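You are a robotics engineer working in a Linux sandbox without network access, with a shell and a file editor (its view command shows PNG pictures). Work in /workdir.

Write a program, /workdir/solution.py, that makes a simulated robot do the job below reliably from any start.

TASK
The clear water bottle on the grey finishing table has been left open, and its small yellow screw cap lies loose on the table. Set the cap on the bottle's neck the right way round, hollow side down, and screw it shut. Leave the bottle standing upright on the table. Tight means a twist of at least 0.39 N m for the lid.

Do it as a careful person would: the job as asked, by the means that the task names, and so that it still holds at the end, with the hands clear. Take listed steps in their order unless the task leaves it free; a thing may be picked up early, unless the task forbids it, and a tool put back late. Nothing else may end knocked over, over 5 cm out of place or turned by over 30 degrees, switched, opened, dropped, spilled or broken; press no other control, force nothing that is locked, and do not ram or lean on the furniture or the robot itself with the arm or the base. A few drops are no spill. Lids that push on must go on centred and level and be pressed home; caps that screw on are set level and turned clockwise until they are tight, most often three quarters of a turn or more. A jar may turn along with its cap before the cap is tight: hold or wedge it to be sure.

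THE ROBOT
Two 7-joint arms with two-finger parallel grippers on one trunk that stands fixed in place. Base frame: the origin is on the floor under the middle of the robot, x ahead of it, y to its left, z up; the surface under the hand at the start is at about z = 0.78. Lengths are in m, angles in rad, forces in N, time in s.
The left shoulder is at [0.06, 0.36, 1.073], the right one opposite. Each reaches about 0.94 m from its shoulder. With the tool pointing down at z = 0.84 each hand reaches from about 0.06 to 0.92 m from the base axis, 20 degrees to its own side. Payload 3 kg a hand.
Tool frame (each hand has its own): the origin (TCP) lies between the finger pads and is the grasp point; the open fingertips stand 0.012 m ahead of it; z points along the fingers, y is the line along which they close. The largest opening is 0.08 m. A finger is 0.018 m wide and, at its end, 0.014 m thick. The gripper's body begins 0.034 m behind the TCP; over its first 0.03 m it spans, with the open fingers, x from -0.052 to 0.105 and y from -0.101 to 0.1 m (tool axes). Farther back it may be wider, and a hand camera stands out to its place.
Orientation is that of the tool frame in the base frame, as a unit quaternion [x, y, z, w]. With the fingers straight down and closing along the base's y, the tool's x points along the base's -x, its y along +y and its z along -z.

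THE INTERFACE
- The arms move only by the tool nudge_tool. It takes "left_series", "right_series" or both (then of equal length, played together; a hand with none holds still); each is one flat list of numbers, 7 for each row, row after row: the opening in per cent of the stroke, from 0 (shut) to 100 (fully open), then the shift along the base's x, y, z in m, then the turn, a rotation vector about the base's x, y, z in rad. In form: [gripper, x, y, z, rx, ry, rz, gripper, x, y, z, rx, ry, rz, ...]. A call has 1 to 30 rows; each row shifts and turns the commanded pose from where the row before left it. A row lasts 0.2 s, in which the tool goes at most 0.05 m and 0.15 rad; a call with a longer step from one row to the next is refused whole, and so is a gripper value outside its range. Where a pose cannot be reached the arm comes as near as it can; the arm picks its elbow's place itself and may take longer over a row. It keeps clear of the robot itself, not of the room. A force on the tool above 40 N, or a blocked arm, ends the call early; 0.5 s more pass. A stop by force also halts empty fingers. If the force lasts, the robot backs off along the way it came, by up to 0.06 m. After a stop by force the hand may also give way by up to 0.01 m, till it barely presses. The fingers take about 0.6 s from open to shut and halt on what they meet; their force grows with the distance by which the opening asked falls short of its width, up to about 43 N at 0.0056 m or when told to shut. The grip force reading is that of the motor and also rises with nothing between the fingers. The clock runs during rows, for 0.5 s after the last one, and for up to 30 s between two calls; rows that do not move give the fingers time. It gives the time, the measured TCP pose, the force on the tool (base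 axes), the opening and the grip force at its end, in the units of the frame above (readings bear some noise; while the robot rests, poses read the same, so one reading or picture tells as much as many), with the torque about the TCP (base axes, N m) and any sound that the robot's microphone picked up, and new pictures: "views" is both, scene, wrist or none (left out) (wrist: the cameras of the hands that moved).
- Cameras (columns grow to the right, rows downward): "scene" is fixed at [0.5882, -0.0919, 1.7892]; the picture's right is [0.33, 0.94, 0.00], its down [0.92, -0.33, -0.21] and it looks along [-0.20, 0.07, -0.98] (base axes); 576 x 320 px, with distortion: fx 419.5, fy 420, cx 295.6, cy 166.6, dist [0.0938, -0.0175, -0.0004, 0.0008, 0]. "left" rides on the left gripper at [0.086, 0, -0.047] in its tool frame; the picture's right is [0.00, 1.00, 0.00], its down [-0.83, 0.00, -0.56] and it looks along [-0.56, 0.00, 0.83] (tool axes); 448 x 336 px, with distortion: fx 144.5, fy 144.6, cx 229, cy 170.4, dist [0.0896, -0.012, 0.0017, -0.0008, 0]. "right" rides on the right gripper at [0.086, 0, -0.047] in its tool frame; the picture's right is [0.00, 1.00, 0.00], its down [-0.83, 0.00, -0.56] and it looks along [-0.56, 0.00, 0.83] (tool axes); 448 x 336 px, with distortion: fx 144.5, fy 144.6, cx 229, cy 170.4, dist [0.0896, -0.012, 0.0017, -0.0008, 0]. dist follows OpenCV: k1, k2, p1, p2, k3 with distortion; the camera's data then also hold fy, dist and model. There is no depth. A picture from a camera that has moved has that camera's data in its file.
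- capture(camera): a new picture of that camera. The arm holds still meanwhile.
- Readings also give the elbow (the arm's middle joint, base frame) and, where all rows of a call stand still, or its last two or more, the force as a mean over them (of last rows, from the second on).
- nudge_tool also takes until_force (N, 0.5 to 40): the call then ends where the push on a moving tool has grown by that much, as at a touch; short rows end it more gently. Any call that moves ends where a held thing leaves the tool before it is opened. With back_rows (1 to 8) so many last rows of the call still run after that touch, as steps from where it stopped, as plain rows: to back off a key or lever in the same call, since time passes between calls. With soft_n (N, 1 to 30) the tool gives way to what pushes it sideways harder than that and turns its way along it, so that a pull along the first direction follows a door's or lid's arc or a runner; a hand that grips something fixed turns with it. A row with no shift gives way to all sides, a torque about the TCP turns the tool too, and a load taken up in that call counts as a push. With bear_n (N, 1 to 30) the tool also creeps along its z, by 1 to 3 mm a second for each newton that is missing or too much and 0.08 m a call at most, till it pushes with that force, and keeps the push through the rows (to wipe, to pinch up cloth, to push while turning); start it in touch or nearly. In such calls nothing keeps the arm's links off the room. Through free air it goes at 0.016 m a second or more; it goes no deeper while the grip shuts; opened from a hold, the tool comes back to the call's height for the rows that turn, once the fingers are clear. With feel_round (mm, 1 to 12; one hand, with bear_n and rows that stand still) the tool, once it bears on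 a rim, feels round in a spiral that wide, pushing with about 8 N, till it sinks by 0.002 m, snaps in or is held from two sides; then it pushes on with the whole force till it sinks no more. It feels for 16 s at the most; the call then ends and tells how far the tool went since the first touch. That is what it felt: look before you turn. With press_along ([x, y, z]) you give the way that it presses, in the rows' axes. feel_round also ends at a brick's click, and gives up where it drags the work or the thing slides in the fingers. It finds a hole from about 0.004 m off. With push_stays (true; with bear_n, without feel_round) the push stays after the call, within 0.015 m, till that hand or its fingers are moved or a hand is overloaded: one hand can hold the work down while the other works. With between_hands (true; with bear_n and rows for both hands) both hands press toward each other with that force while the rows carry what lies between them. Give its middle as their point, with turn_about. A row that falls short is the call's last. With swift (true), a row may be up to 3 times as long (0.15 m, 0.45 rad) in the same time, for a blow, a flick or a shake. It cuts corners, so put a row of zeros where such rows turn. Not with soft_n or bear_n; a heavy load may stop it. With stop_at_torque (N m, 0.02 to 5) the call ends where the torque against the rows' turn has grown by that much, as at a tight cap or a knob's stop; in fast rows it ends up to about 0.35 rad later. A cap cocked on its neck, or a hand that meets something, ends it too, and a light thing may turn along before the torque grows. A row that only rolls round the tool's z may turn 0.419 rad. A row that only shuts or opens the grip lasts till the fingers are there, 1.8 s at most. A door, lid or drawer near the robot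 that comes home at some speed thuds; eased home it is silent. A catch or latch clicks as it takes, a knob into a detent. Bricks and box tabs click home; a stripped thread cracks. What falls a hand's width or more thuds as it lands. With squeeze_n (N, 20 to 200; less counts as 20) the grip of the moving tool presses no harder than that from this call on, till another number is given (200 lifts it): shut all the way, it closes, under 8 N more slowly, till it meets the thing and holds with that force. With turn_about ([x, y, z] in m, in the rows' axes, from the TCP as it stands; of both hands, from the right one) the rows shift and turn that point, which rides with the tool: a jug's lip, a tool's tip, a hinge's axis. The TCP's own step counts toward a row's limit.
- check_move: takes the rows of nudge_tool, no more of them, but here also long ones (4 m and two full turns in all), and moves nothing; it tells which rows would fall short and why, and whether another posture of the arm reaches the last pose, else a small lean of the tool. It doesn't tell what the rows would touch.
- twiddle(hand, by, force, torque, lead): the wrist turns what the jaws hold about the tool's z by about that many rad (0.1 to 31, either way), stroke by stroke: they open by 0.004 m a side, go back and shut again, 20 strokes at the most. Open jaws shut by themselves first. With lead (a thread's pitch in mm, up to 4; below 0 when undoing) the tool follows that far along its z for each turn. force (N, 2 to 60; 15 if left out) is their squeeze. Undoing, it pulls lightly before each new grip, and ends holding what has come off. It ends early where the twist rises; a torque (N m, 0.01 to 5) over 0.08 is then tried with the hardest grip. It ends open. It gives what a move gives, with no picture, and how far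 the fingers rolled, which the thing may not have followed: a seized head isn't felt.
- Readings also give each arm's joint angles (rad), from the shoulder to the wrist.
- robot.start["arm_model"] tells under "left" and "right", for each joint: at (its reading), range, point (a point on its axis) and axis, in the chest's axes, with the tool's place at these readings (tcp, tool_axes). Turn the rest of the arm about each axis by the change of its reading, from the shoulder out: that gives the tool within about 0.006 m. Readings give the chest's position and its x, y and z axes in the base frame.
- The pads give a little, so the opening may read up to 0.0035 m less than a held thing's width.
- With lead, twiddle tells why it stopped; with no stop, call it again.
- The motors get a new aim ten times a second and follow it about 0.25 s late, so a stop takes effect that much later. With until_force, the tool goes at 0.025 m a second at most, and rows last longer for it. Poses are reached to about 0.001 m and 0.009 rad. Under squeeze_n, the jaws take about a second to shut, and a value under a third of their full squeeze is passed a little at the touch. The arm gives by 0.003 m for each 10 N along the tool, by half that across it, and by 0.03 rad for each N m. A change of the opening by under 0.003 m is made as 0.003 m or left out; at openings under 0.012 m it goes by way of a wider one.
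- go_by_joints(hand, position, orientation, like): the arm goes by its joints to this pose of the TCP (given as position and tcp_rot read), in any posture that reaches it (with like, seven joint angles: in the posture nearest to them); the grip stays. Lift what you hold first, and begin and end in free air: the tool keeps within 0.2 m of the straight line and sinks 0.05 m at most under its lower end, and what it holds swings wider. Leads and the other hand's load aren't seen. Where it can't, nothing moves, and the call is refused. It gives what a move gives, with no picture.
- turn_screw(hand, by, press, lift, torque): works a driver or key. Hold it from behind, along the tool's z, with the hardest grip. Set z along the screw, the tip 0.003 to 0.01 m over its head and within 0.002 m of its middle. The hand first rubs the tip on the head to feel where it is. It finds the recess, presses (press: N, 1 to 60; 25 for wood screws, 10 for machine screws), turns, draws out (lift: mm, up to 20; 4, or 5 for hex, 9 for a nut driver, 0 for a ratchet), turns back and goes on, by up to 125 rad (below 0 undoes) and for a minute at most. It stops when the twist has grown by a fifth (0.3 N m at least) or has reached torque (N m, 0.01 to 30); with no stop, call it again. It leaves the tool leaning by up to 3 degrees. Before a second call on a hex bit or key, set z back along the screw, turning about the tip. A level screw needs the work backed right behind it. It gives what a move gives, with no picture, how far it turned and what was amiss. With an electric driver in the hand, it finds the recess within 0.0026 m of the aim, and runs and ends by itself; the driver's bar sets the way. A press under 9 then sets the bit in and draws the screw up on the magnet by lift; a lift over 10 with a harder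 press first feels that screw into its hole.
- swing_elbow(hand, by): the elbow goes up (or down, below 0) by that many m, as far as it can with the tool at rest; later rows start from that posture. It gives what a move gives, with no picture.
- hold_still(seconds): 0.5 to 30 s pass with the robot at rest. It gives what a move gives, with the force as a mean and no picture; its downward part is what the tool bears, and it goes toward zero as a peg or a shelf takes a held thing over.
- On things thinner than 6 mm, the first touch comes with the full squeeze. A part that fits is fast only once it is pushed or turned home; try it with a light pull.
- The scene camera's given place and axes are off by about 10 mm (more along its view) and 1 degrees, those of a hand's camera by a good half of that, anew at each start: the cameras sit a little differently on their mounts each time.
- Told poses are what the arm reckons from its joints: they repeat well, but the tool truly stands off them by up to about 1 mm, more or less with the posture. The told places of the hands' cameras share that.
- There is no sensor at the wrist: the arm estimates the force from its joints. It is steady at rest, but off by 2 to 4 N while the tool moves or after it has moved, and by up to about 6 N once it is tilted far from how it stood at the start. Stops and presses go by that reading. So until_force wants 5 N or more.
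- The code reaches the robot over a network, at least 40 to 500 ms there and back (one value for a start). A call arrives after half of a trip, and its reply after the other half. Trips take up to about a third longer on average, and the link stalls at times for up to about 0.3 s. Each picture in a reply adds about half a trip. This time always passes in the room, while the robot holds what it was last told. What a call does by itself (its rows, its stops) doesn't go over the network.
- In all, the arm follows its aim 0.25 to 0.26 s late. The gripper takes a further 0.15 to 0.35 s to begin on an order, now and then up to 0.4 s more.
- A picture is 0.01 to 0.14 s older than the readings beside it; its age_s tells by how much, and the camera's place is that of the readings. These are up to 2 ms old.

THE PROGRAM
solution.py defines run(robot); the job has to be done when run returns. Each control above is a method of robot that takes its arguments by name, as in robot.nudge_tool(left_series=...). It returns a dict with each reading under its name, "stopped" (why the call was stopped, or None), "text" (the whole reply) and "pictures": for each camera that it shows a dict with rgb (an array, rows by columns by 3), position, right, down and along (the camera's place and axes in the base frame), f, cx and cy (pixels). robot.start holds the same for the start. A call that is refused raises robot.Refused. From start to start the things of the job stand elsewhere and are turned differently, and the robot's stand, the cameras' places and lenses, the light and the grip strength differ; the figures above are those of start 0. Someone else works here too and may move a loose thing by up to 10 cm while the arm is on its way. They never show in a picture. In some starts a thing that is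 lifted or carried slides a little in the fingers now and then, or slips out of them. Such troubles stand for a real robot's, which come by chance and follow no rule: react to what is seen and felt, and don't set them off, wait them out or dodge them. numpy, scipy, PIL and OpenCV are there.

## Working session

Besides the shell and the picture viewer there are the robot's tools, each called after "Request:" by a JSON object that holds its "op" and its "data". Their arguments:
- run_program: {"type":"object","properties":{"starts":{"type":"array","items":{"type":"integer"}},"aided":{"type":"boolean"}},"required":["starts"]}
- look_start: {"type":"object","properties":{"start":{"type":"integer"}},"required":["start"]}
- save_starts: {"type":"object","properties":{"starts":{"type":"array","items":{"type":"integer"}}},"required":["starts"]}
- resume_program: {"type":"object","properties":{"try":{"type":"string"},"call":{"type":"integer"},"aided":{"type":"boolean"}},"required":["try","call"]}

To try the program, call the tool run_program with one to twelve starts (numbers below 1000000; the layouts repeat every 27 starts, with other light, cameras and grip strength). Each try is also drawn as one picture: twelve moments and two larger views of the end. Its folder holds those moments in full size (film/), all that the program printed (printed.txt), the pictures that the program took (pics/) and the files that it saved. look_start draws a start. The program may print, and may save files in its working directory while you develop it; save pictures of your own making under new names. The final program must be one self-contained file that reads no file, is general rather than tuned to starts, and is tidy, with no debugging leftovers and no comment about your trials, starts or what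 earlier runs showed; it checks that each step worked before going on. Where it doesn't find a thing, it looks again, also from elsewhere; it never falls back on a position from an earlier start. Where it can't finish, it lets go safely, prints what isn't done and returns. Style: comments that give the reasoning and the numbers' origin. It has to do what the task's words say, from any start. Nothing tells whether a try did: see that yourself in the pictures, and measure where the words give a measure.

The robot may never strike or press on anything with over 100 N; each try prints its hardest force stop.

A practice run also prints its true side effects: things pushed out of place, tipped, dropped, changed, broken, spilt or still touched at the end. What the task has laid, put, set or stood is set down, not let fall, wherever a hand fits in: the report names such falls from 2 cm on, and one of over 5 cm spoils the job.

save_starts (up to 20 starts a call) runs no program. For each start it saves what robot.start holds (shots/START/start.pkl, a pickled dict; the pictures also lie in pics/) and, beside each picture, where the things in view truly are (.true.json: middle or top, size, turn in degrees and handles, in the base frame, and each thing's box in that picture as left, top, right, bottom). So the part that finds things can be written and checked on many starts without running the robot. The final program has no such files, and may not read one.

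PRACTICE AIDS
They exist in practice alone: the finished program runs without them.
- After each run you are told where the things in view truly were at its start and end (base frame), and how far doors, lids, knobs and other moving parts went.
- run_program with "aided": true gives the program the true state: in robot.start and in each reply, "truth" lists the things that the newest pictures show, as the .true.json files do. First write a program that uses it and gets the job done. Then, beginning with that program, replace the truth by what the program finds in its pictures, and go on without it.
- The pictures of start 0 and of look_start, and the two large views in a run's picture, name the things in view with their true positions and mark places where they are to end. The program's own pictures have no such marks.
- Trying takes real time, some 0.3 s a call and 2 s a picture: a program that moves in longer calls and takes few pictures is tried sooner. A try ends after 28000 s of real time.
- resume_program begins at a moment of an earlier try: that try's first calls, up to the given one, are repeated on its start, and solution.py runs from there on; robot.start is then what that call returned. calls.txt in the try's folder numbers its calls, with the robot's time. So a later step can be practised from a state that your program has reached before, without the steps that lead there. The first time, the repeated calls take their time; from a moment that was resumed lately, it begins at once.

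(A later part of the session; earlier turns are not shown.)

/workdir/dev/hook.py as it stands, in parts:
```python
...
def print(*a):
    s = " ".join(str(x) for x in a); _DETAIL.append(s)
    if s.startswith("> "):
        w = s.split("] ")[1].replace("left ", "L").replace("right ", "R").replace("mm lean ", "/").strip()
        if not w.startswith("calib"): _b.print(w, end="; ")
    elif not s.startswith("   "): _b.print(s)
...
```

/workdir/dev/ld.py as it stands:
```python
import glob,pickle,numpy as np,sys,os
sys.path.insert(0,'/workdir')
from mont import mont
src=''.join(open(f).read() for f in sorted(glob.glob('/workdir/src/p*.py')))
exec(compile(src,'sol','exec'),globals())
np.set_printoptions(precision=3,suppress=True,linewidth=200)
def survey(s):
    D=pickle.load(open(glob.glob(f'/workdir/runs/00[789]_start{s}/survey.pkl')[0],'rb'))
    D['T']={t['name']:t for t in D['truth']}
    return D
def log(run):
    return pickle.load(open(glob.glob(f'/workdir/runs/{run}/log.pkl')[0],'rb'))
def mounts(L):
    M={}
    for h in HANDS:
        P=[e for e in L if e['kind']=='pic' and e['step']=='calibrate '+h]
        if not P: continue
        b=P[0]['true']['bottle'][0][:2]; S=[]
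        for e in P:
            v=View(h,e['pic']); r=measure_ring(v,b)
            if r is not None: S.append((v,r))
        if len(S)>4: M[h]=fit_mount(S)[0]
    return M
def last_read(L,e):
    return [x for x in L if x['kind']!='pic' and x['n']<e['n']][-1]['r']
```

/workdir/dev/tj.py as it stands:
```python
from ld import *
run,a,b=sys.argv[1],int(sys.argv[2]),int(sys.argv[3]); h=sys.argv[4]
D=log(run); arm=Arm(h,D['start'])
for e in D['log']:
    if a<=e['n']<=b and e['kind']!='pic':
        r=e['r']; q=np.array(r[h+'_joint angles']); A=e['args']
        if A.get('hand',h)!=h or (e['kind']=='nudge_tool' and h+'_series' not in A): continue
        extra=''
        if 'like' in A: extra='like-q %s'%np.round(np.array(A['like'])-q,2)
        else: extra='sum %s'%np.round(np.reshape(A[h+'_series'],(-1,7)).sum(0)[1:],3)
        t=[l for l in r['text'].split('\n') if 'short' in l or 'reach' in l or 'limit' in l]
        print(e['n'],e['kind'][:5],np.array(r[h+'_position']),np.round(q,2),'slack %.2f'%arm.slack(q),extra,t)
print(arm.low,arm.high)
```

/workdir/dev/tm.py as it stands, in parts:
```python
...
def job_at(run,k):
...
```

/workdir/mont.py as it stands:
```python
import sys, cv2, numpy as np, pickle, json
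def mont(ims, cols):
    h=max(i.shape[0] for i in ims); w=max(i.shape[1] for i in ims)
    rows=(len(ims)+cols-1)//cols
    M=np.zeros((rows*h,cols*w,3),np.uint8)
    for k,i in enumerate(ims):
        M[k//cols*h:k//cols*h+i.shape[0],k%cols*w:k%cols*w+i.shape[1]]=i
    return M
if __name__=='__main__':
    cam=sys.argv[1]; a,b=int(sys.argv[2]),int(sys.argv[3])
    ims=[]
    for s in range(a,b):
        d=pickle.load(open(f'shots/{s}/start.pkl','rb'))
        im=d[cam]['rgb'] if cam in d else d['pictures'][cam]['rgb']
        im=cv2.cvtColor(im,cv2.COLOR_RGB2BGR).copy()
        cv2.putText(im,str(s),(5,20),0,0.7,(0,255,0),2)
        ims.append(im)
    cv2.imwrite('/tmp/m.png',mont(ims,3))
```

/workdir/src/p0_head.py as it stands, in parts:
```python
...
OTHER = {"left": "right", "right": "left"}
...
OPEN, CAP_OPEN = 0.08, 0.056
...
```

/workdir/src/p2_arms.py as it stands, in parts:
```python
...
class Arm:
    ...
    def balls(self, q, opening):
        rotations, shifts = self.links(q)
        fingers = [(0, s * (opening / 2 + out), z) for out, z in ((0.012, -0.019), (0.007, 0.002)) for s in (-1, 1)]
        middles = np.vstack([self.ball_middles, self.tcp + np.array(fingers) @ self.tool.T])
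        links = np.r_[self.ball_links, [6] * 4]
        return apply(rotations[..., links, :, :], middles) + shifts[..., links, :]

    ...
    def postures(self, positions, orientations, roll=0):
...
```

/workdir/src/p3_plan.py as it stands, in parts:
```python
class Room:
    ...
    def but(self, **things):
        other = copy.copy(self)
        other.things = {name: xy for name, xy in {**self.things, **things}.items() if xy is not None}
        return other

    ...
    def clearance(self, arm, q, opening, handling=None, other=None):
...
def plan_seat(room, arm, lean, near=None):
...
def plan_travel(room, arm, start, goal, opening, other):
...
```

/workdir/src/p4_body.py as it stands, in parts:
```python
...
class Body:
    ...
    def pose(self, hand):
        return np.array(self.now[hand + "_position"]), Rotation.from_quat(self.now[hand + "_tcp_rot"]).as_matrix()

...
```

View /workdir/runs/021_start133/film.png

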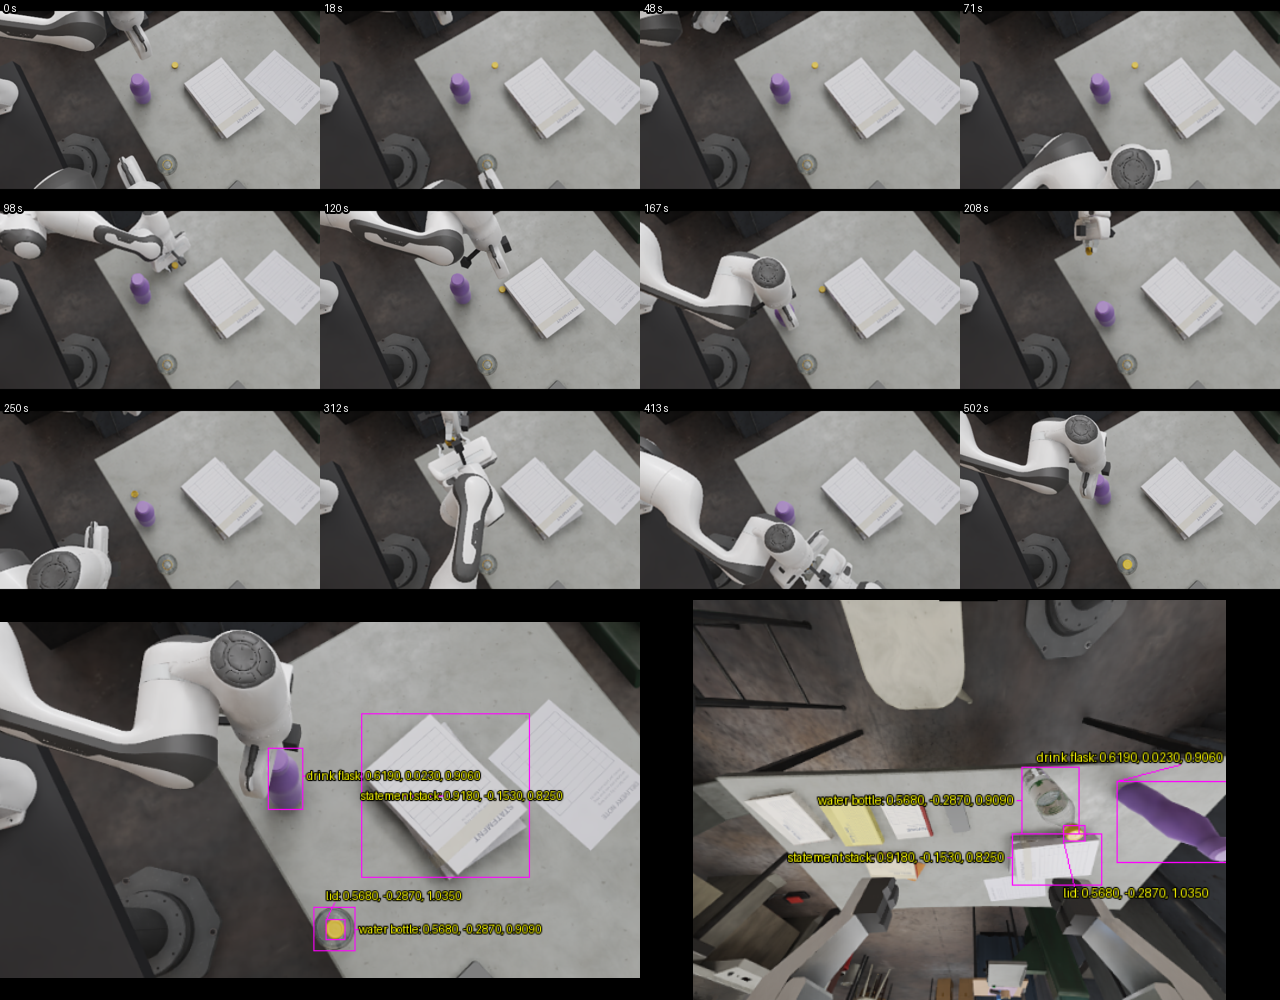

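```bash
cd /workdir/dev && cat tm.py; cat > t25.py <<'E'
from ld import *
run,a,b,h=sys.argv[1],int(sys.argv[2]),int(sys.argv[3]),sys.argv[4]
for e in log(run)['log']:
    if a<=e['n']<=b and e['kind']!='pic':
        r=e['r']; A=e['args']
        t=[(t['name'][:4],np.array(t['centre']).tolist(),t['tilt'],t['yaw']) for t in r.get('truth',[]) if t['name'] in('lid','statement stack')]
        ax=Rotation.from_quat(r[h+'_tcp_rot']).as_matrix()
        print(e['n'],r['time'],e['kind'][:5],np.array(r[h+'_position']),'z',ax[:,2],'x',ax[:,0],r[h+'_width'],np.round(r[h+'_force']),t,(r['stopped'] or '')[:30])
E
OMP_NUM_THREADS=1 python t25.py 021_start133 108 128 left; OMP_NUM_THREADS=1 python tm.py 021_start133:1; cp /tmp/m.png /tmp/m1.png; OMP_NUM_THREADS=1 python tj.py 021_start121 125 150 right;  grep -n "Trouble\|^> " ../runs/021_start137/detail.txt | tail -12; OMP_NUM_THREADS=1 python tj.py 021_start137 195 260 left
```

```text
# room as read from the k-th survey of a run; draws the map
from ld import *
def job_at(run,k):
    D=log(run); L=D['log']
    class R: start=D['start']
    J=Job(R); groups=[]
    for e in L:
        if e['kind']=='pic' and e['step'].startswith('survey'):
            if e['cam']=='scene': groups.append([])
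            groups[-1].append(e)
    for h in HANDS:
        P=[e for e in L if e['kind']=='pic' and e['step'].startswith('calibrate '+h) and e['n']<groups[k][0]['n']]
        if P:
            J.views=[View(e['cam'],e['pic']) for e in groups[0]]; J.read_views()
            S=[(v,r) for v in (View(h,e['pic']) for e in P) for r in [measure_ring(v,J.room.things['bottle'])] if r is not None]
            if len(S)>4: J.body.mounts[h]=fit_mount(S)[0]
    J.views=[View(e['cam'],e['pic']) for e in groups[k]]; J.read_views()
    return J,groups[k]
def draw(room):
    im=np.zeros(room.to_edge.shape+(3,),np.uint8); im[room.to_edge>0]=150; im[room.to_clutter==0]=(200,60,60)
    for n,xy in room.things.items():
        cv2.circle(im,(int((xy[1]-GRID_Y[0])/CELL),int((xy[0]-GRID_X[0])/CELL)),int(SHAPES[n][0][0]/CELL),dict(bottle=(120,200,255),flask=(160,0,220),cap=(255,255,0))[n],-1)
    return im[::-1,::-1].copy()
if __name__=='__main__':
    from PIL import Image
    rows=[]
    for a in sys.argv[1:]:
        run,k=a.split(':'); J,G=job_at(run,int(k)); print(run,J.room.things,J.room.under_cap,{n:t[:2] for n,t in G[-1]['true'].items()})
        ims=[cv2.resize(draw(J.room),(512,336))]+[np.asarray(e['pic']['rgb'])[...,:3] for e in G[-2:]]
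        rows.append(np.hstack(ims))
    Image.fromarray(np.vstack(rows)).save('/tmp/m.png')
109 172.5 nudge [ 0.586 -0.074  1.09 ] z [-0.002 -0.008 -1.   ] x [-1.     0.014  0.002] 0.0564 [-1. -2. -0.] [('lid', [0.794, -0.035, 0.786], 0, -28.0), ('stat', [0.925, -0.161, 0.825], 0, -173.0)] 
110 174.4 go_by [ 0.652 -0.044  1.093] z [ 0.152 -0.04  -0.987] x [-0.803  0.578 -0.148] 0.0564 [ 1. -2. -1.] [('lid', [0.794, -0.035, 0.786], 0, -28.0), ('stat', [0.925, -0.161, 0.825], 0, -173.0), ('stat', [0.925, -0.161, 0.795], 0, -177.0)] 
111 176.2 go_by [ 0.7   -0.016  1.086] z [ 0.266 -0.011 -0.964] x [-0.399  0.909 -0.12 ] 0.0564 [ 1. -3.  0.] [('lid', [0.794, -0.035, 0.786], 0, -28.0), ('stat', [0.925, -0.161, 0.825], 0, -173.0), ('stat', [0.925, -0.161, 0.795], 0, -177.0)] 
112 177.8 go_by [ 0.721 -0.02   1.084] z [ 0.338 -0.034 -0.94 ] x [0.15  0.989 0.018] 0.0564 [ 3. -2. -0.] [('lid', [0.794, -0.035, 0.786], 0, -28.0), ('stat', [0.925, -0.161, 0.825], 0, -173.0), ('stat', [0.925, -0.161, 0.795], 0, -177.0)] 
113 179.3 go_by [ 0.739 -0.024  1.087] z [ 0.405 -0.074 -0.911] x [0.624 0.751 0.216] 0.0564 [ 2. -4. -2.] [('lid', [0.794, -0.035, 0.786], 0, -28.0), ('stat', [0.925, -0.161, 0.825], 0, -173.0), ('stat', [0.925, -0.161, 0.795], 0, -177.0)] 
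114 180.9 go_by [ 0.756 -0.026  1.096] z [ 0.476 -0.121 -0.871] x [0.859 0.278 0.43 ] 0.0564 [ 1. -3. -1.] [('lid', [0.794, -0.035, 0.786], 0, -28.0), ('stat', [0.925, -0.161, 0.825], 0, -173.0), ('stat', [0.925, -0.161, 0.795], 0, -177.0)] 
115 182.4 go_by [ 0.772 -0.027  1.11 ] z [ 0.547 -0.179 -0.818] x [ 0.776 -0.258  0.575] 0.0564 [ 2. -4. -2.] [('lid', [0.794, -0.035, 0.786], 0, -28.0), ('stat', [0.925, -0.161, 0.825], 0, -173.0), ('stat', [0.925, -0.161, 0.795], 0, -177.0)] 
117 185.6 nudge [ 0.772 -0.028  0.851] z [ 0.547 -0.18  -0.818] x [ 0.777 -0.256  0.576] 0.0564 [ 1. -3. -0.] [('lid', [0.794, -0.035, 0.786], 0, -28.0), ('stat', [0.925, -0.161, 0.825], 0, -173.0), ('stat', [0.925, -0.161, 0.795], 0, -177.0)] 
119 188.6 nudge [ 0.796 -0.036  0.814] z [ 0.547 -0.18  -0.818] x [ 0.777 -0.256  0.576] 0.0564 [ 1. -3. -2.] [('lid', [0.794, -0.035, 0.786], 0, -28.0), ('stat', [0.925, -0.161, 0.825], 0, -173.0), ('stat', [0.925, -0.161, 0.795], 0, -177.0)] 
120 189.7 nudge [ 0.794 -0.035  0.802] z [ 0.54  -0.176 -0.823] x [ 0.781 -0.259  0.568] 0.0564 [ 4. -2. -1.] [('lid', [0.794, -0.035, 0.786], 0, -28.0), ('stat', [0.925, -0.161, 0.795], 0, -177.0), ('stat', [0.925, -0.161, 0.825], 0, -173.0)] 
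121 192.7 nudge [ 0.795 -0.035  0.795] z [ 0.54  -0.179 -0.823] x [ 0.782 -0.256  0.569] 0.0564 [ 3. -3. -0.] [('lid', [0.794, -0.035, 0.786], 0, -28.0), ('stat', [0.925, -0.161, 0.795], 0, -177.0), ('stat', [0.925, -0.161, 0.825], 0, -173.0)] stopped in row 12 (left hand):
122 194.7 nudge [ 0.795 -0.032  0.796] z [ 0.542 -0.17  -0.823] x [ 0.783 -0.253  0.568] 0.0312 [1. 3. 0.] [('lid', [0.795, -0.032, 0.787], 0, -28.0), ('stat', [0.925, -0.164, 0.795], 0, -177.0), ('stat', [0.925, -0.164, 0.825], 0, -173.0)] 
123 195.6 nudge [ 0.794 -0.037  0.812] z [ 0.542 -0.187 -0.819] x [ 0.778 -0.258  0.573] 0.0312 [ 2.  1. -3.] [('lid', [0.794, -0.037, 0.803], 0, -29.0), ('stat', [0.926, -0.167, 0.825], 0, -172.0), ('stat', [0.926, -0.167, 0.795], 0, -176.0)] 
124 197.3 nudge [ 0.772 -0.029  0.852] z [ 0.547 -0.18  -0.818] x [ 0.777 -0.256  0.576] 0.0308 [ 0. -2. -8.] [('lid', [0.771, -0.029, 0.843], 1, -28.0), ('stat', [0.913, -0.153, 0.845], 9, -169.0), ('stat', [0.926, -0.167, 0.795], 0, -176.0)] 
125 201.0 nudge [ 0.772 -0.027  1.11 ] z [ 0.55  -0.181 -0.816] x [ 0.775 -0.255  0.579] 0.0308 [ 1. -3. -1.] [('lid', [0.771, -0.027, 1.099], 52, -28.0), ('stat', [0.918, -0.153, 0.825], 0, -168.0), ('stat', [0.926, -0.167, 0.795], 0, -176.0)] 
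126 202.0 nudge [ 0.772 -0.027  1.11 ] z [ 0.55  -0.181 -0.816] x [ 0.775 -0.255  0.579] 0.0308 [ 1. -3. -1.] [('lid', [0.771, -0.027, 1.099], 52, -28.0), ('stat', [0.918, -0.153, 0.825], 0, -168.0), ('stat', [0.926, -0.167, 0.795], 0, -176.0)] 
127 204.2 go_by [0.729 0.098 0.974] z [-0.088 -0.356 -0.93 ] x [ 0.996 -0.001 -0.093] 0.0308 [-0. -0.  0.] [('lid', [0.721, 0.095, 0.967], 93, -94.0), ('stat', [0.918, -0.153, 0.825], 0, -168.0), ('stat', [0.926, -0.167, 0.795], 0, -176.0)] 
128 205.8 go_by [0.656 0.154 1.   ] z [-0.466 -0.786 -0.406] x [ 0.796 -0.172 -0.58 ] 0.0308 [-2.  1. -2.] [('lid', [0.647, 0.149, 1.001], 124, -114.0), ('stat', [0.918, -0.153, 0.825], 0, -168.0)] 
021_start133 {'bottle': array([ 0.567, -0.288]), 'cap': array([ 0.796, -0.035]), 'flask': array([0.618, 0.026])} 0.78 {'bottle': (array([ 0.567, -0.288,  0.909]), 0), 'flask': (array([0.62 , 0.025, 0.906]), 0), 'cap': (array([ 0.794, -0.035,  0.786]), 0)}
125 nudge [0.586 0.274 0.999] [ 0.85  0.72  0.13  1.56 -2.48  0.86  1.01] slack 0.38 sum [ 0.034  0.061 -0.    -0.001  0.004  0.   ] []
126 nudge [0.6   0.297 1.001] [ 0.85  0.8   0.13  1.41 -2.45  0.81  0.94] slack 0.42 sum [ 0.013  0.024  0.001 -0.002 -0.     0.002] []
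127 nudge [0.6   0.297 1.   ] [ 0.85  0.8   0.13  1.41 -2.45  0.81  0.94] slack 0.42 sum [0. 0. 0. 0. 0. 0.] []
128 nudge [0.6   0.297 1.   ] [ 0.85  0.8   0.13  1.41 -2.45  0.81  0.94] slack 0.42 sum [0. 0. 0. 0. 0. 0.] []
135 nudge [0.599 0.297 1.001] [ 0.85  0.8   0.13  1.41 -2.44  0.81  0.94] slack 0.42 sum [0. 0. 0. 0. 0. 0.] []
137 go_by [0.668 0.133 1.137] [ 0.76  0.47  0.08  1.61 -1.85  0.97  0.94] slack 1.01 like-q [ 0. -0. -0.  0.  0.  0. -0.] []
138 go_by [ 0.649 -0.049  1.206] [ 0.63  0.13  0.08  1.81 -1.25  1.14  0.95] slack 1.13 like-q [ 0.05  0.   -0.06 -0.    0.01 -0.   -0.  ] []
139 go_by [ 0.551 -0.175  1.218] [ 0.55 -0.2   0.01  2.01 -0.64  1.3   0.94] slack 1.02 like-q [ 0.02  0.   -0.02 -0.   -0.01  0.    0.01] []
140 go_by [ 0.42  -0.209  1.22 ] [ 0.51 -0.53 -0.09  2.21 -0.05  1.46  0.94] slack 0.83 like-q [ 0.01 -0.   -0.01  0.    0.   -0.   -0.  ] []
145 go_by [ 0.543 -0.205  1.227] [ 0.48 -0.17 -0.17  1.86  0.01  1.46  0.82] slack 1.18 like-q [ 0.05  0.   -0.05 -0.   -0.01  0.    0.  ] []
146 go_by [ 0.66  -0.21   1.199] [ 0.53  0.2  -0.32  1.5   0.07  1.46  0.7 ] slack 0.95 like-q [ 0.02  0.   -0.02 -0.    0.   -0.   -0.  ] []
[-2.862 -1.728 -2.862  0.105 -2.862 -0.576 -3.648] [2.862 1.728 2.862 3.037 2.862 3.124 2.077]
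37:Trouble: what was held has left the fingers.
38:> [152 t=290] survey 
40:> [164 t=309] pick_cap right 40mm lean 15
45:> [180 t=346] turn_over right 68mm lean -79 left 78mm lean 114
46:Trouble: go_by_joints was refused: it found no way there; nothing moved.
47:> [189 t=366] survey 
49:> [202 t=385] turn_over right 68mm lean -79 left 103mm lean -66
51:> [220 t=426] seat_cap left 60mm lean 35
52:Trouble: go_by_joints was refused: it found no way there; nothing moved.
53:> [221 t=428] survey 
55:> [238 t=454] seat_cap left 81mm lean 35
62:> [264 t=509] screw left 42mm lean -90 right 98mm lean 0
195 go_by [0.42 0.21 1.22] [ 0.3  -0.53  0.07  2.21  0.04  1.46 -0.14] slack 0.83 like-q [ 0.01  0.   -0.    0.   -0.   -0.    0.  ] []
200 go_by [0.541 0.203 1.23 ] [ 0.27 -0.17  0.04  1.85  0.02  1.46 -0.2 ] slack 1.18 like-q [ 0.01 -0.   -0.01  0.   -0.   -0.   -0.  ] []
201 go_by [0.66 0.21 1.2 ] [ 0.24  0.19  0.01  1.5  -0.    1.46 -0.26] slack 0.95 like-q [ 0.03 -0.   -0.03 -0.    0.01  0.    0.  ] []
203 go_by [0.551 0.317 1.186] [ 0.03 -0.15  0.06  1.92  0.    1.48 -0.09] slack 1.11 like-q [-0. -0.  0.  0. -0. -0. -0.] []
204 go_by [0.4   0.5   1.261] [-0.08 -0.6  -0.22  2.14 -0.12  1.58 -0.26] slack 0.89 like-q [ 0.01  0.   -0.   -0.   -0.01  0.    0.  ] []
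207 nudge [0.401 0.499 1.26 ] [-0.08 -0.6  -0.22  2.14 -0.12  1.58 -0.26] slack 0.89 sum [0. 0. 0. 0. 0. 0.] []
208 go_by [0.51  0.398 1.219] [-0.31 -0.38  0.13  2.1   0.21  1.37 -0.87] slack 0.93 like-q [-0.02 -0.    0.02  0.    0.   -0.   -0.01] []
209 go_by [0.597 0.307 1.159] [-0.52 -0.17  0.46  2.07  0.53  1.15 -1.48] slack 0.97 like-q [-0.05 -0.    0.05 -0.    0.01  0.01 -0.01] []
210 go_by [0.658 0.235 1.127] [-0.6   0.03  0.66  2.03  0.87  0.95 -2.1 ] slack 1.01 like-q [-0.19  0.01  0.2   0.   -0.01 -0.01  0.  ] []
211 go_by [0.7  0.2  1.16] [-1.07  0.23  1.24  1.99  1.22  0.74 -2.73] slack 0.92 like-q [-0.01  0.02  0.02  0.   -0.01 -0.01  0.  ] []
213 nudge [0.698 0.129 1.158] [-0.89  0.29  1.23  1.97  1.21  0.57 -2.69] slack 0.96 sum [-0.001 -0.071 -0.002 -0.    -0.002 -0.001] []
214 nudge [0.698 0.101 1.158] [-0.82  0.33  1.23  1.95  1.21  0.5  -2.69] slack 0.96 sum [ 0.    -0.028 -0.    -0.001 -0.002  0.   ] []
215 nudge [0.699 0.102 1.159] [-0.82  0.33  1.23  1.95  1.21  0.5  -2.68] slack 0.96 sum [0. 0. 0. 0. 0. 0.] []
216 nudge [0.699 0.102 1.159] [-0.82  0.33  1.23  1.95  1.21  0.5  -2.68] slack 0.96 sum [0. 0. 0. 0. 0. 0.] []
221 nudge [0.699 0.102 1.159] [-0.82  0.33  1.23  1.95  1.21  0.5  -2.68] slack 0.96 sum [0. 0. 0. 0. 0. 0.] []
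223 go_by [0.679 0.111 1.141] [-0.67  0.17  1.01  1.99  1.03  0.62 -2.19] slack 1.05 like-q [-0.02  0.01  0.03  0.   -0.01 -0.01  0.  ] []
224 go_by [0.628 0.091 1.137] [-0.62  0.03  0.96  2.04  0.83  0.78 -1.58] slack 1.00 like-q [ 0.12  0.   -0.13 -0.    0.    0.   -0.01] []
225 go_by [0.576 0.094 1.14 ] [-0.37 -0.11  0.72  2.08  0.64  0.95 -0.98] slack 0.96 like-q [-0.04 -0.    0.04 -0.    0.    0.   -0.  ] []
226 go_by [0.524 0.118 1.161] [-0.2  -0.26  0.55  2.12  0.46  1.12 -0.39] slack 0.91 like-q [ 0.02  0.01 -0.02 -0.   -0.01 -0.    0.01] []
227 go_by [0.471 0.157 1.191] [ 0.02 -0.39  0.33  2.16  0.26  1.3   0.22] slack 0.87 like-q [-0.01 -0.    0.01  0.    0.01 -0.   -0.  ] []
228 go_by [0.419 0.21  1.22 ] [ 0.19 -0.54  0.16  2.21  0.08  1.47  0.82] slack 0.83 like-q [ 0.01  0.   -0.01  0.   -0.   -0.    0.  ] []
236 go_by [0.543 0.21  1.231] [ 0.37 -0.17 -0.09  1.86  0.07  1.46  0.76] slack 1.18 like-q [ 0.01  0.   -0.01 -0.    0.    0.    0.  ] []
237 go_by [0.66 0.21 1.2 ] [ 0.53  0.2  -0.32  1.5   0.06  1.46  0.7 ] slack 0.95 like-q [ 0.02  0.   -0.03  0.    0.01 -0.   -0.  ] []
241 go_by [0.681 0.157 1.192] [ 0.52  0.23 -0.23  1.49  0.04  1.32  0.07] slack 0.94 like-q [ 0.03  0.01 -0.04 -0.01  0.01  0.01 -0.01] []
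242 go_by [0.696 0.101 1.184] [ 0.5   0.27 -0.13  1.48  0.01  1.18 -0.56] slack 0.93 like-q [ 0.05  0.01 -0.05 -0.    0.02  0.01 -0.01] []
243 go_by [0.704 0.045 1.177] [ 0.48  0.32 -0.02  1.46 -0.02  1.05 -1.18] slack 0.91 like-q [ 0.06  0.   -0.08 -0.    0.03 -0.   -0.02] []
244 go_by [ 0.706 -0.014  1.172] [ 0.49  0.36  0.04  1.45 -0.04  0.91 -1.82] slack 0.90 like-q [ 0.04  0.   -0.05 -0.    0.03  0.01 -0.01] []
245 go_by [ 0.7   -0.072  1.167] [ 0.51  0.41  0.1   1.44 -0.08  0.78 -2.45] slack 0.89 like-q [ 0.06 -0.   -0.08 -0.    0.05 -0.   -0.03] []
246 go_by [ 0.688 -0.13   1.163] [ 0.62  0.46  0.06  1.42 -0.04  0.65 -3.11] slack 0.53 like-q [ 0.04 -0.   -0.05  0.    0.04 -0.   -0.02] []
247 nudge [ 0.688 -0.129  1.102] [ 0.6   0.5   0.07  1.52 -0.06  0.52 -3.12] slack 0.53 sum [ 0.     0.    -0.06  -0.001 -0.001 -0.003] []
250 nudge [ 0.711 -0.148  1.062] [ 0.61  0.64  0.07  1.4  -0.08  0.5  -3.09] slack 0.56 sum [ 0.023 -0.018 -0.04  -0.001 -0.002  0.005] []
251 nudge [ 0.712 -0.146  1.062] [ 0.6   0.64  0.08  1.4  -0.07  0.5  -3.11] slack 0.54 sum [ 0.001  0.    -0.     0.002  0.001 -0.003] []
252 nudge [ 0.712 -0.147  1.041] [ 0.62  0.66  0.04  1.42 -0.05  0.45 -3.12] slack 0.53 sum [ 0.     0.    -0.028  0.     0.     0.   ] []
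253 nudge [ 0.71  -0.147  1.062] [ 0.63  0.63  0.04  1.4  -0.05  0.5  -3.1 ] slack 0.54 sum [-0.001 -0.001  0.022 -0.002  0.001  0.008] []
254 nudge [ 0.71  -0.147  1.057] [ 0.63  0.76  0.06  1.09 -0.05  0.93 -3.12] slack 0.53 sum [-0.001  0.001 -0.005  0.154  0.2   -0.004] []
255 nudge [ 0.71  -0.146  1.057] [ 0.62  0.76  0.06  1.09 -0.04  0.93 -3.13] slack 0.52 sum [-0.     0.001  0.     0.002 -0.002 -0.005] []
256 nudge [ 0.71  -0.146  1.039] [ 0.62  0.77  0.06  1.13 -0.05  0.89 -3.12] slack 0.52 sum [ 0.     0.    -0.028  0.     0.     0.   ] []
257 nudge [ 0.703 -0.142  1.039] [ 0.62  0.72  0.07  1.19 -0.05  0.86 -3.12] slack 0.53 sum [-0.006  0.005  0.     0.     0.     0.   ] []
258 nudge [ 0.704 -0.142  1.034] [ 0.61  0.63  0.07  1.47 -0.07  0.43 -3.1 ] slack 0.54 sum [ 0.     0.     0.    -0.154 -0.197 -0.   ] []
259 nudge [ 0.704 -0.142  1.034] [ 0.61  0.63  0.07  1.48 -0.08  0.42 -3.1 ] slack 0.55 sum [ 0.     0.    -0.012  0.     0.     0.   ] []
260 nudge [ 0.704 -0.142  1.034] [ 0.61  0.63  0.07  1.48 -0.08  0.42 -3.1 ] slack 0.55 sum [0. 0. 0. 0. 0. 0.] []
[-2.862 -1.728 -2.862  0.105 -2.862 -0.576 -3.648] [2.862 1.728 2.862 3.037 2.862 3.124 2.077]
```

View /tmp/m1.png

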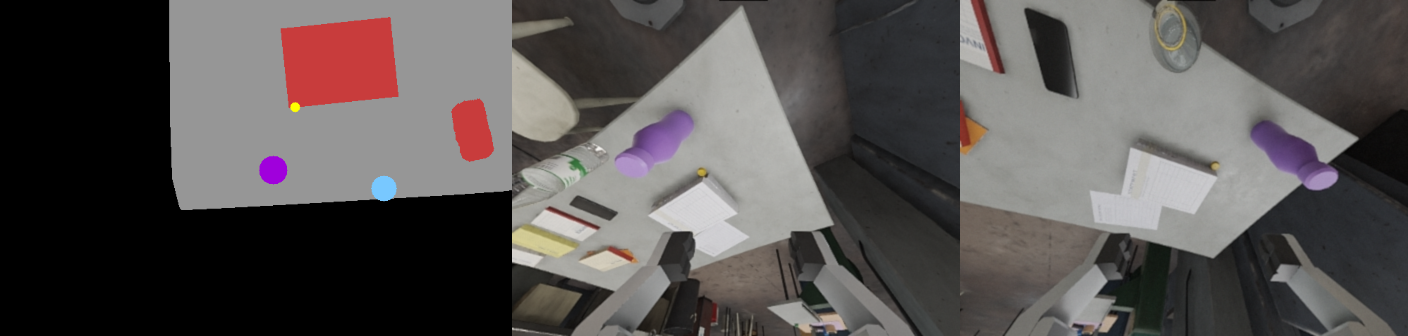

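```bash
cd /workdir/dev && sed -n 18,40p ../runs/021_start121/detail.txt | cut -c1-200; cat > t26.py <<'E'
from tm import *
for run,k,n,h,lean in (('021_start121',1,134,'right',35),('021_start137',3,220,'left',35)):
    J,G=job_at(run,k); L=log(run)['log']; r=[e for e in L if e['n']==n][0]['r']
    room=J.room.but(cap=None); arm=J.body.arms[h]; other=J.body.arms[OTHER[h]]
    q=np.array(r[h+'_joint angles']); qo=np.array(r[OTHER[h]+'_joint angles'])
    p=plan_seat(room,arm,np.radians(lean),q); print(run,'q',q,'goal',p and p.postures[-1])
    ob=other.balls(qo,OPEN),other.radii
    if p:
        print(room.clearance(arm,np.array([q,p.postures[-1]]),OPEN,other=ob)); w=plan_travel(room,arm,q,p.postures[-1],OPEN,ob); print(w)
        if w:
            hops=np.ceil(np.abs(w[0]-q).max()/0.7)
            for i in range(int(hops)+1): qq=q+(w[0]-q)*i/hops; print(qq,arm.pose(qq)[0],room.clearance(arm,qq,OPEN))
E
OMP_NUM_THREADS=1 python t26.py; OMP_NUM_THREADS=1 python tj.py 021_start137 176 192 left;  OMP_NUM_THREADS=1 python tj.py 021_start137 176 192 right
```

```text
saw cap [0.7224 0.6273] 0.78 true (array([0.721, 0.631, 0.795]), 155)
> [92 t=129] pick_cap left 32mm lean 25
   glance -
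   measure_cap #101 [0.7234 0.6244] err [ 2.4 -6.6]mm (0.8, 0.92)
   touch #104 True [0.7233 0.6244 0.7949] model 781.1
> [109 t=168] turn_over left 52mm lean -65 right 32mm lean 90
   held #124 prior [-3.6 -0.   6.7] fit [ 0.3  0.1 -0.1 -3.5  0.1] s0.85 true [0.1 0.3 0.6] tilt 90
Trouble: the right arm found no way to its next posture.
> [135 t=209] survey 
saw cap None 0.78 true (array([ 0.662, -0.211,  1.199]), 35)
> [150 t=227] seat_cap right 32mm lean 35
   measure_ring #161 [0.6896 0.1881] err [-0.4  0.1]mm (15.0, 1.0)
   held #162 prior [-1.1  0.   1.6] fit [ 0.2  0.1  0.5 -1.4  0.3] s1.00 true [-1.  -0.1 -0.1] tilt 1
   touch #165 True [0.6944 0.1924 1.0462] 
   touch #169 True [0.6947 0.1925 1.044 ] 
   touch #172 True [0.6877 0.1866 1.0399] cap-bottle [-1. -1.] z 1.038 tilt 1 in hand [-1.8 -0.   1. ]
   measure_cap #176 [0.6889 0.1881] err [-0.1  0.1]mm (0.3, 1.0)
> [177 t=273] screw left 43mm lean -90 right 34mm lean 40
   glance {'bottle': array([0.689, 0.188]), 'flask': array([0.474, 0.454])}
   measure_cap #188 None  None
   measure_cap #188 None  None
   measure_flask #188 None  (0.0, 0.0)
   measure_flask #188 None  None
021_start121 q [ 0.848  0.803  0.134  1.407 -2.445  0.808  0.941] goal [ 0.802  0.58  -0.024  1.192 -0.409  0.887 -2.366]
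[0.034 0.037]
[array([ 0.737,  0.279,  0.05 ,  1.22 , -1.778,  1.207, -0.322]), array([ 0.802,  0.58 , -0.024,  1.192, -0.409,  0.887, -2.366])]
[ 0.848  0.803  0.134  1.407 -2.445  0.808  0.941] [0.6   0.297 1.   ] 0.03387974270752575
[ 0.792  0.541  0.092  1.314 -2.112  1.008  0.31 ] [0.68  0.191 1.28 ] 0.04135158458008187
[ 0.737  0.279  0.05   1.22  -1.778  1.207 -0.322] [0.669 0.016 1.506] 0.051098413022335254
021_start137 q [-0.819  0.33   1.227  1.948  1.206  0.504 -2.684] goal [-1.641 -0.908  1.88   1.272  0.697  0.929 -2.871]
[0.13  0.064]
[array([-1.641, -0.908,  1.88 ,  1.272,  0.697,  0.929, -2.871])]
[-0.819  0.33   1.227  1.948  1.206  0.504 -2.684] [0.699 0.103 1.159] 0.12953434310113623
[-1.23  -0.289  1.554  1.61   0.951  0.716 -2.777] [0.657 0.002 1.381] 0.12
[-1.641 -0.908  1.88   1.272  0.697  0.929 -2.871] [ 0.681 -0.139  1.162] 0.06399999999999997
186 nudge [0.4  0.5  1.26] [-0.08 -0.6  -0.22  2.14 -0.12  1.58 -0.26] slack 0.89 sum [0. 0. 0. 0. 0. 0.] []
187 go_by [0.504 0.41  1.234] [-0.27 -0.2   0.05  1.85  0.22  1.74 -0.07] slack 1.19 like-q [-0.03  0.    0.02 -0.    0.01 -0.   -0.  ] []
188 go_by [0.615 0.233 1.114] [-0.45  0.42  0.48  1.58  0.65  1.78  0.15] slack 1.03 like-q [-0.02  0.    0.02  0.   -0.   -0.01  0.01] []
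[-2.862 -1.728 -2.862  0.105 -2.862 -0.576 -3.648] [2.862 1.728 2.862 3.037 2.862 3.124 2.077]
176 nudge [ 0.763 -0.361  0.795] [-0.09  0.83  0.06  1.59  0.34  0.7   1.53] slack 0.55 sum [0. 0. 0. 0. 0. 0.] []
177 nudge [ 0.763 -0.363  0.813] [-0.09  0.79  0.05  1.6   0.33  0.73  1.54] slack 0.54 sum [ 0.001 -0.001  0.018  0.     0.     0.   ] []
178 nudge [ 0.761 -0.375  0.857] [-0.1   0.7   0.04  1.62  0.33  0.79  1.54] slack 0.54 sum [-0.002 -0.012  0.044 -0.    -0.     0.003] []
179 nudge [ 0.761 -0.374  1.11 ] [-0.08  0.44 -0.    1.37  0.26  1.29  1.68] slack 0.39 sum [-0.     0.002  0.254 -0.006 -0.002 -0.003] []
180 nudge [ 0.761 -0.374  1.111] [-0.08  0.44 -0.    1.37  0.26  1.29  1.68] slack 0.39 sum [0. 0. 0. 0. 0. 0.] []
181 go_by [ 0.79  -0.206  1.12 ] [-0.08  0.51  0.23  1.35  0.46  1.11  1.01] slack 0.80 like-q [-0. -0.  0.  0. -0. -0. -0.] []
182 go_by [ 0.808 -0.18   1.125] [-0.16  0.56  0.37  1.34  0.58  1.01  0.38] slack 0.79 like-q [ 0.02 -0.   -0.03 -0.01  0.02  0.01 -0.01] []
183 go_by [ 0.824 -0.113  1.264] [-0.16  0.56  0.53  1.18  0.64  0.88 -0.14] slack 0.62 like-q [-0. -0. -0.  0.  0.  0. -0.] []
184 go_by [ 0.772 -0.004  1.198] [-0.12  0.65  0.62  1.24  0.84  0.98 -0.58] slack 0.69 like-q [ 0.   -0.   -0.   -0.    0.01  0.   -0.  ] []
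185 go_by [0.7   0.093 1.16 ] [-0.07  0.74  0.71  1.31  1.04  1.07 -1.02] slack 0.76 like-q [ 0.  0. -0. -0.  0.  0. -0.] []
189 nudge [0.7   0.092 1.16 ] [-0.07  0.74  0.71  1.31  1.04  1.08 -1.02] slack 0.76 sum [0. 0. 0. 0. 0. 0.] []
191 go_by [0.546 0.005 1.173] [ 0.1   0.11  0.41  1.76  0.53  1.27 -0.58] slack 1.21 like-q [ 0.02 -0.   -0.02  0.    0.01 -0.   -0.  ] []
192 go_by [ 0.42 -0.21  1.22] [ 0.3  -0.53  0.07  2.21  0.04  1.46 -0.14] slack 0.83 like-q [ 0.01 -0.   -0.01  0.   -0.   -0.    0.  ] []
[-2.862 -1.728 -2.862  0.105 -2.862 -0.576 -3.648] [2.862 1.728 2.862 3.037 2.862 3.124 2.077]
```

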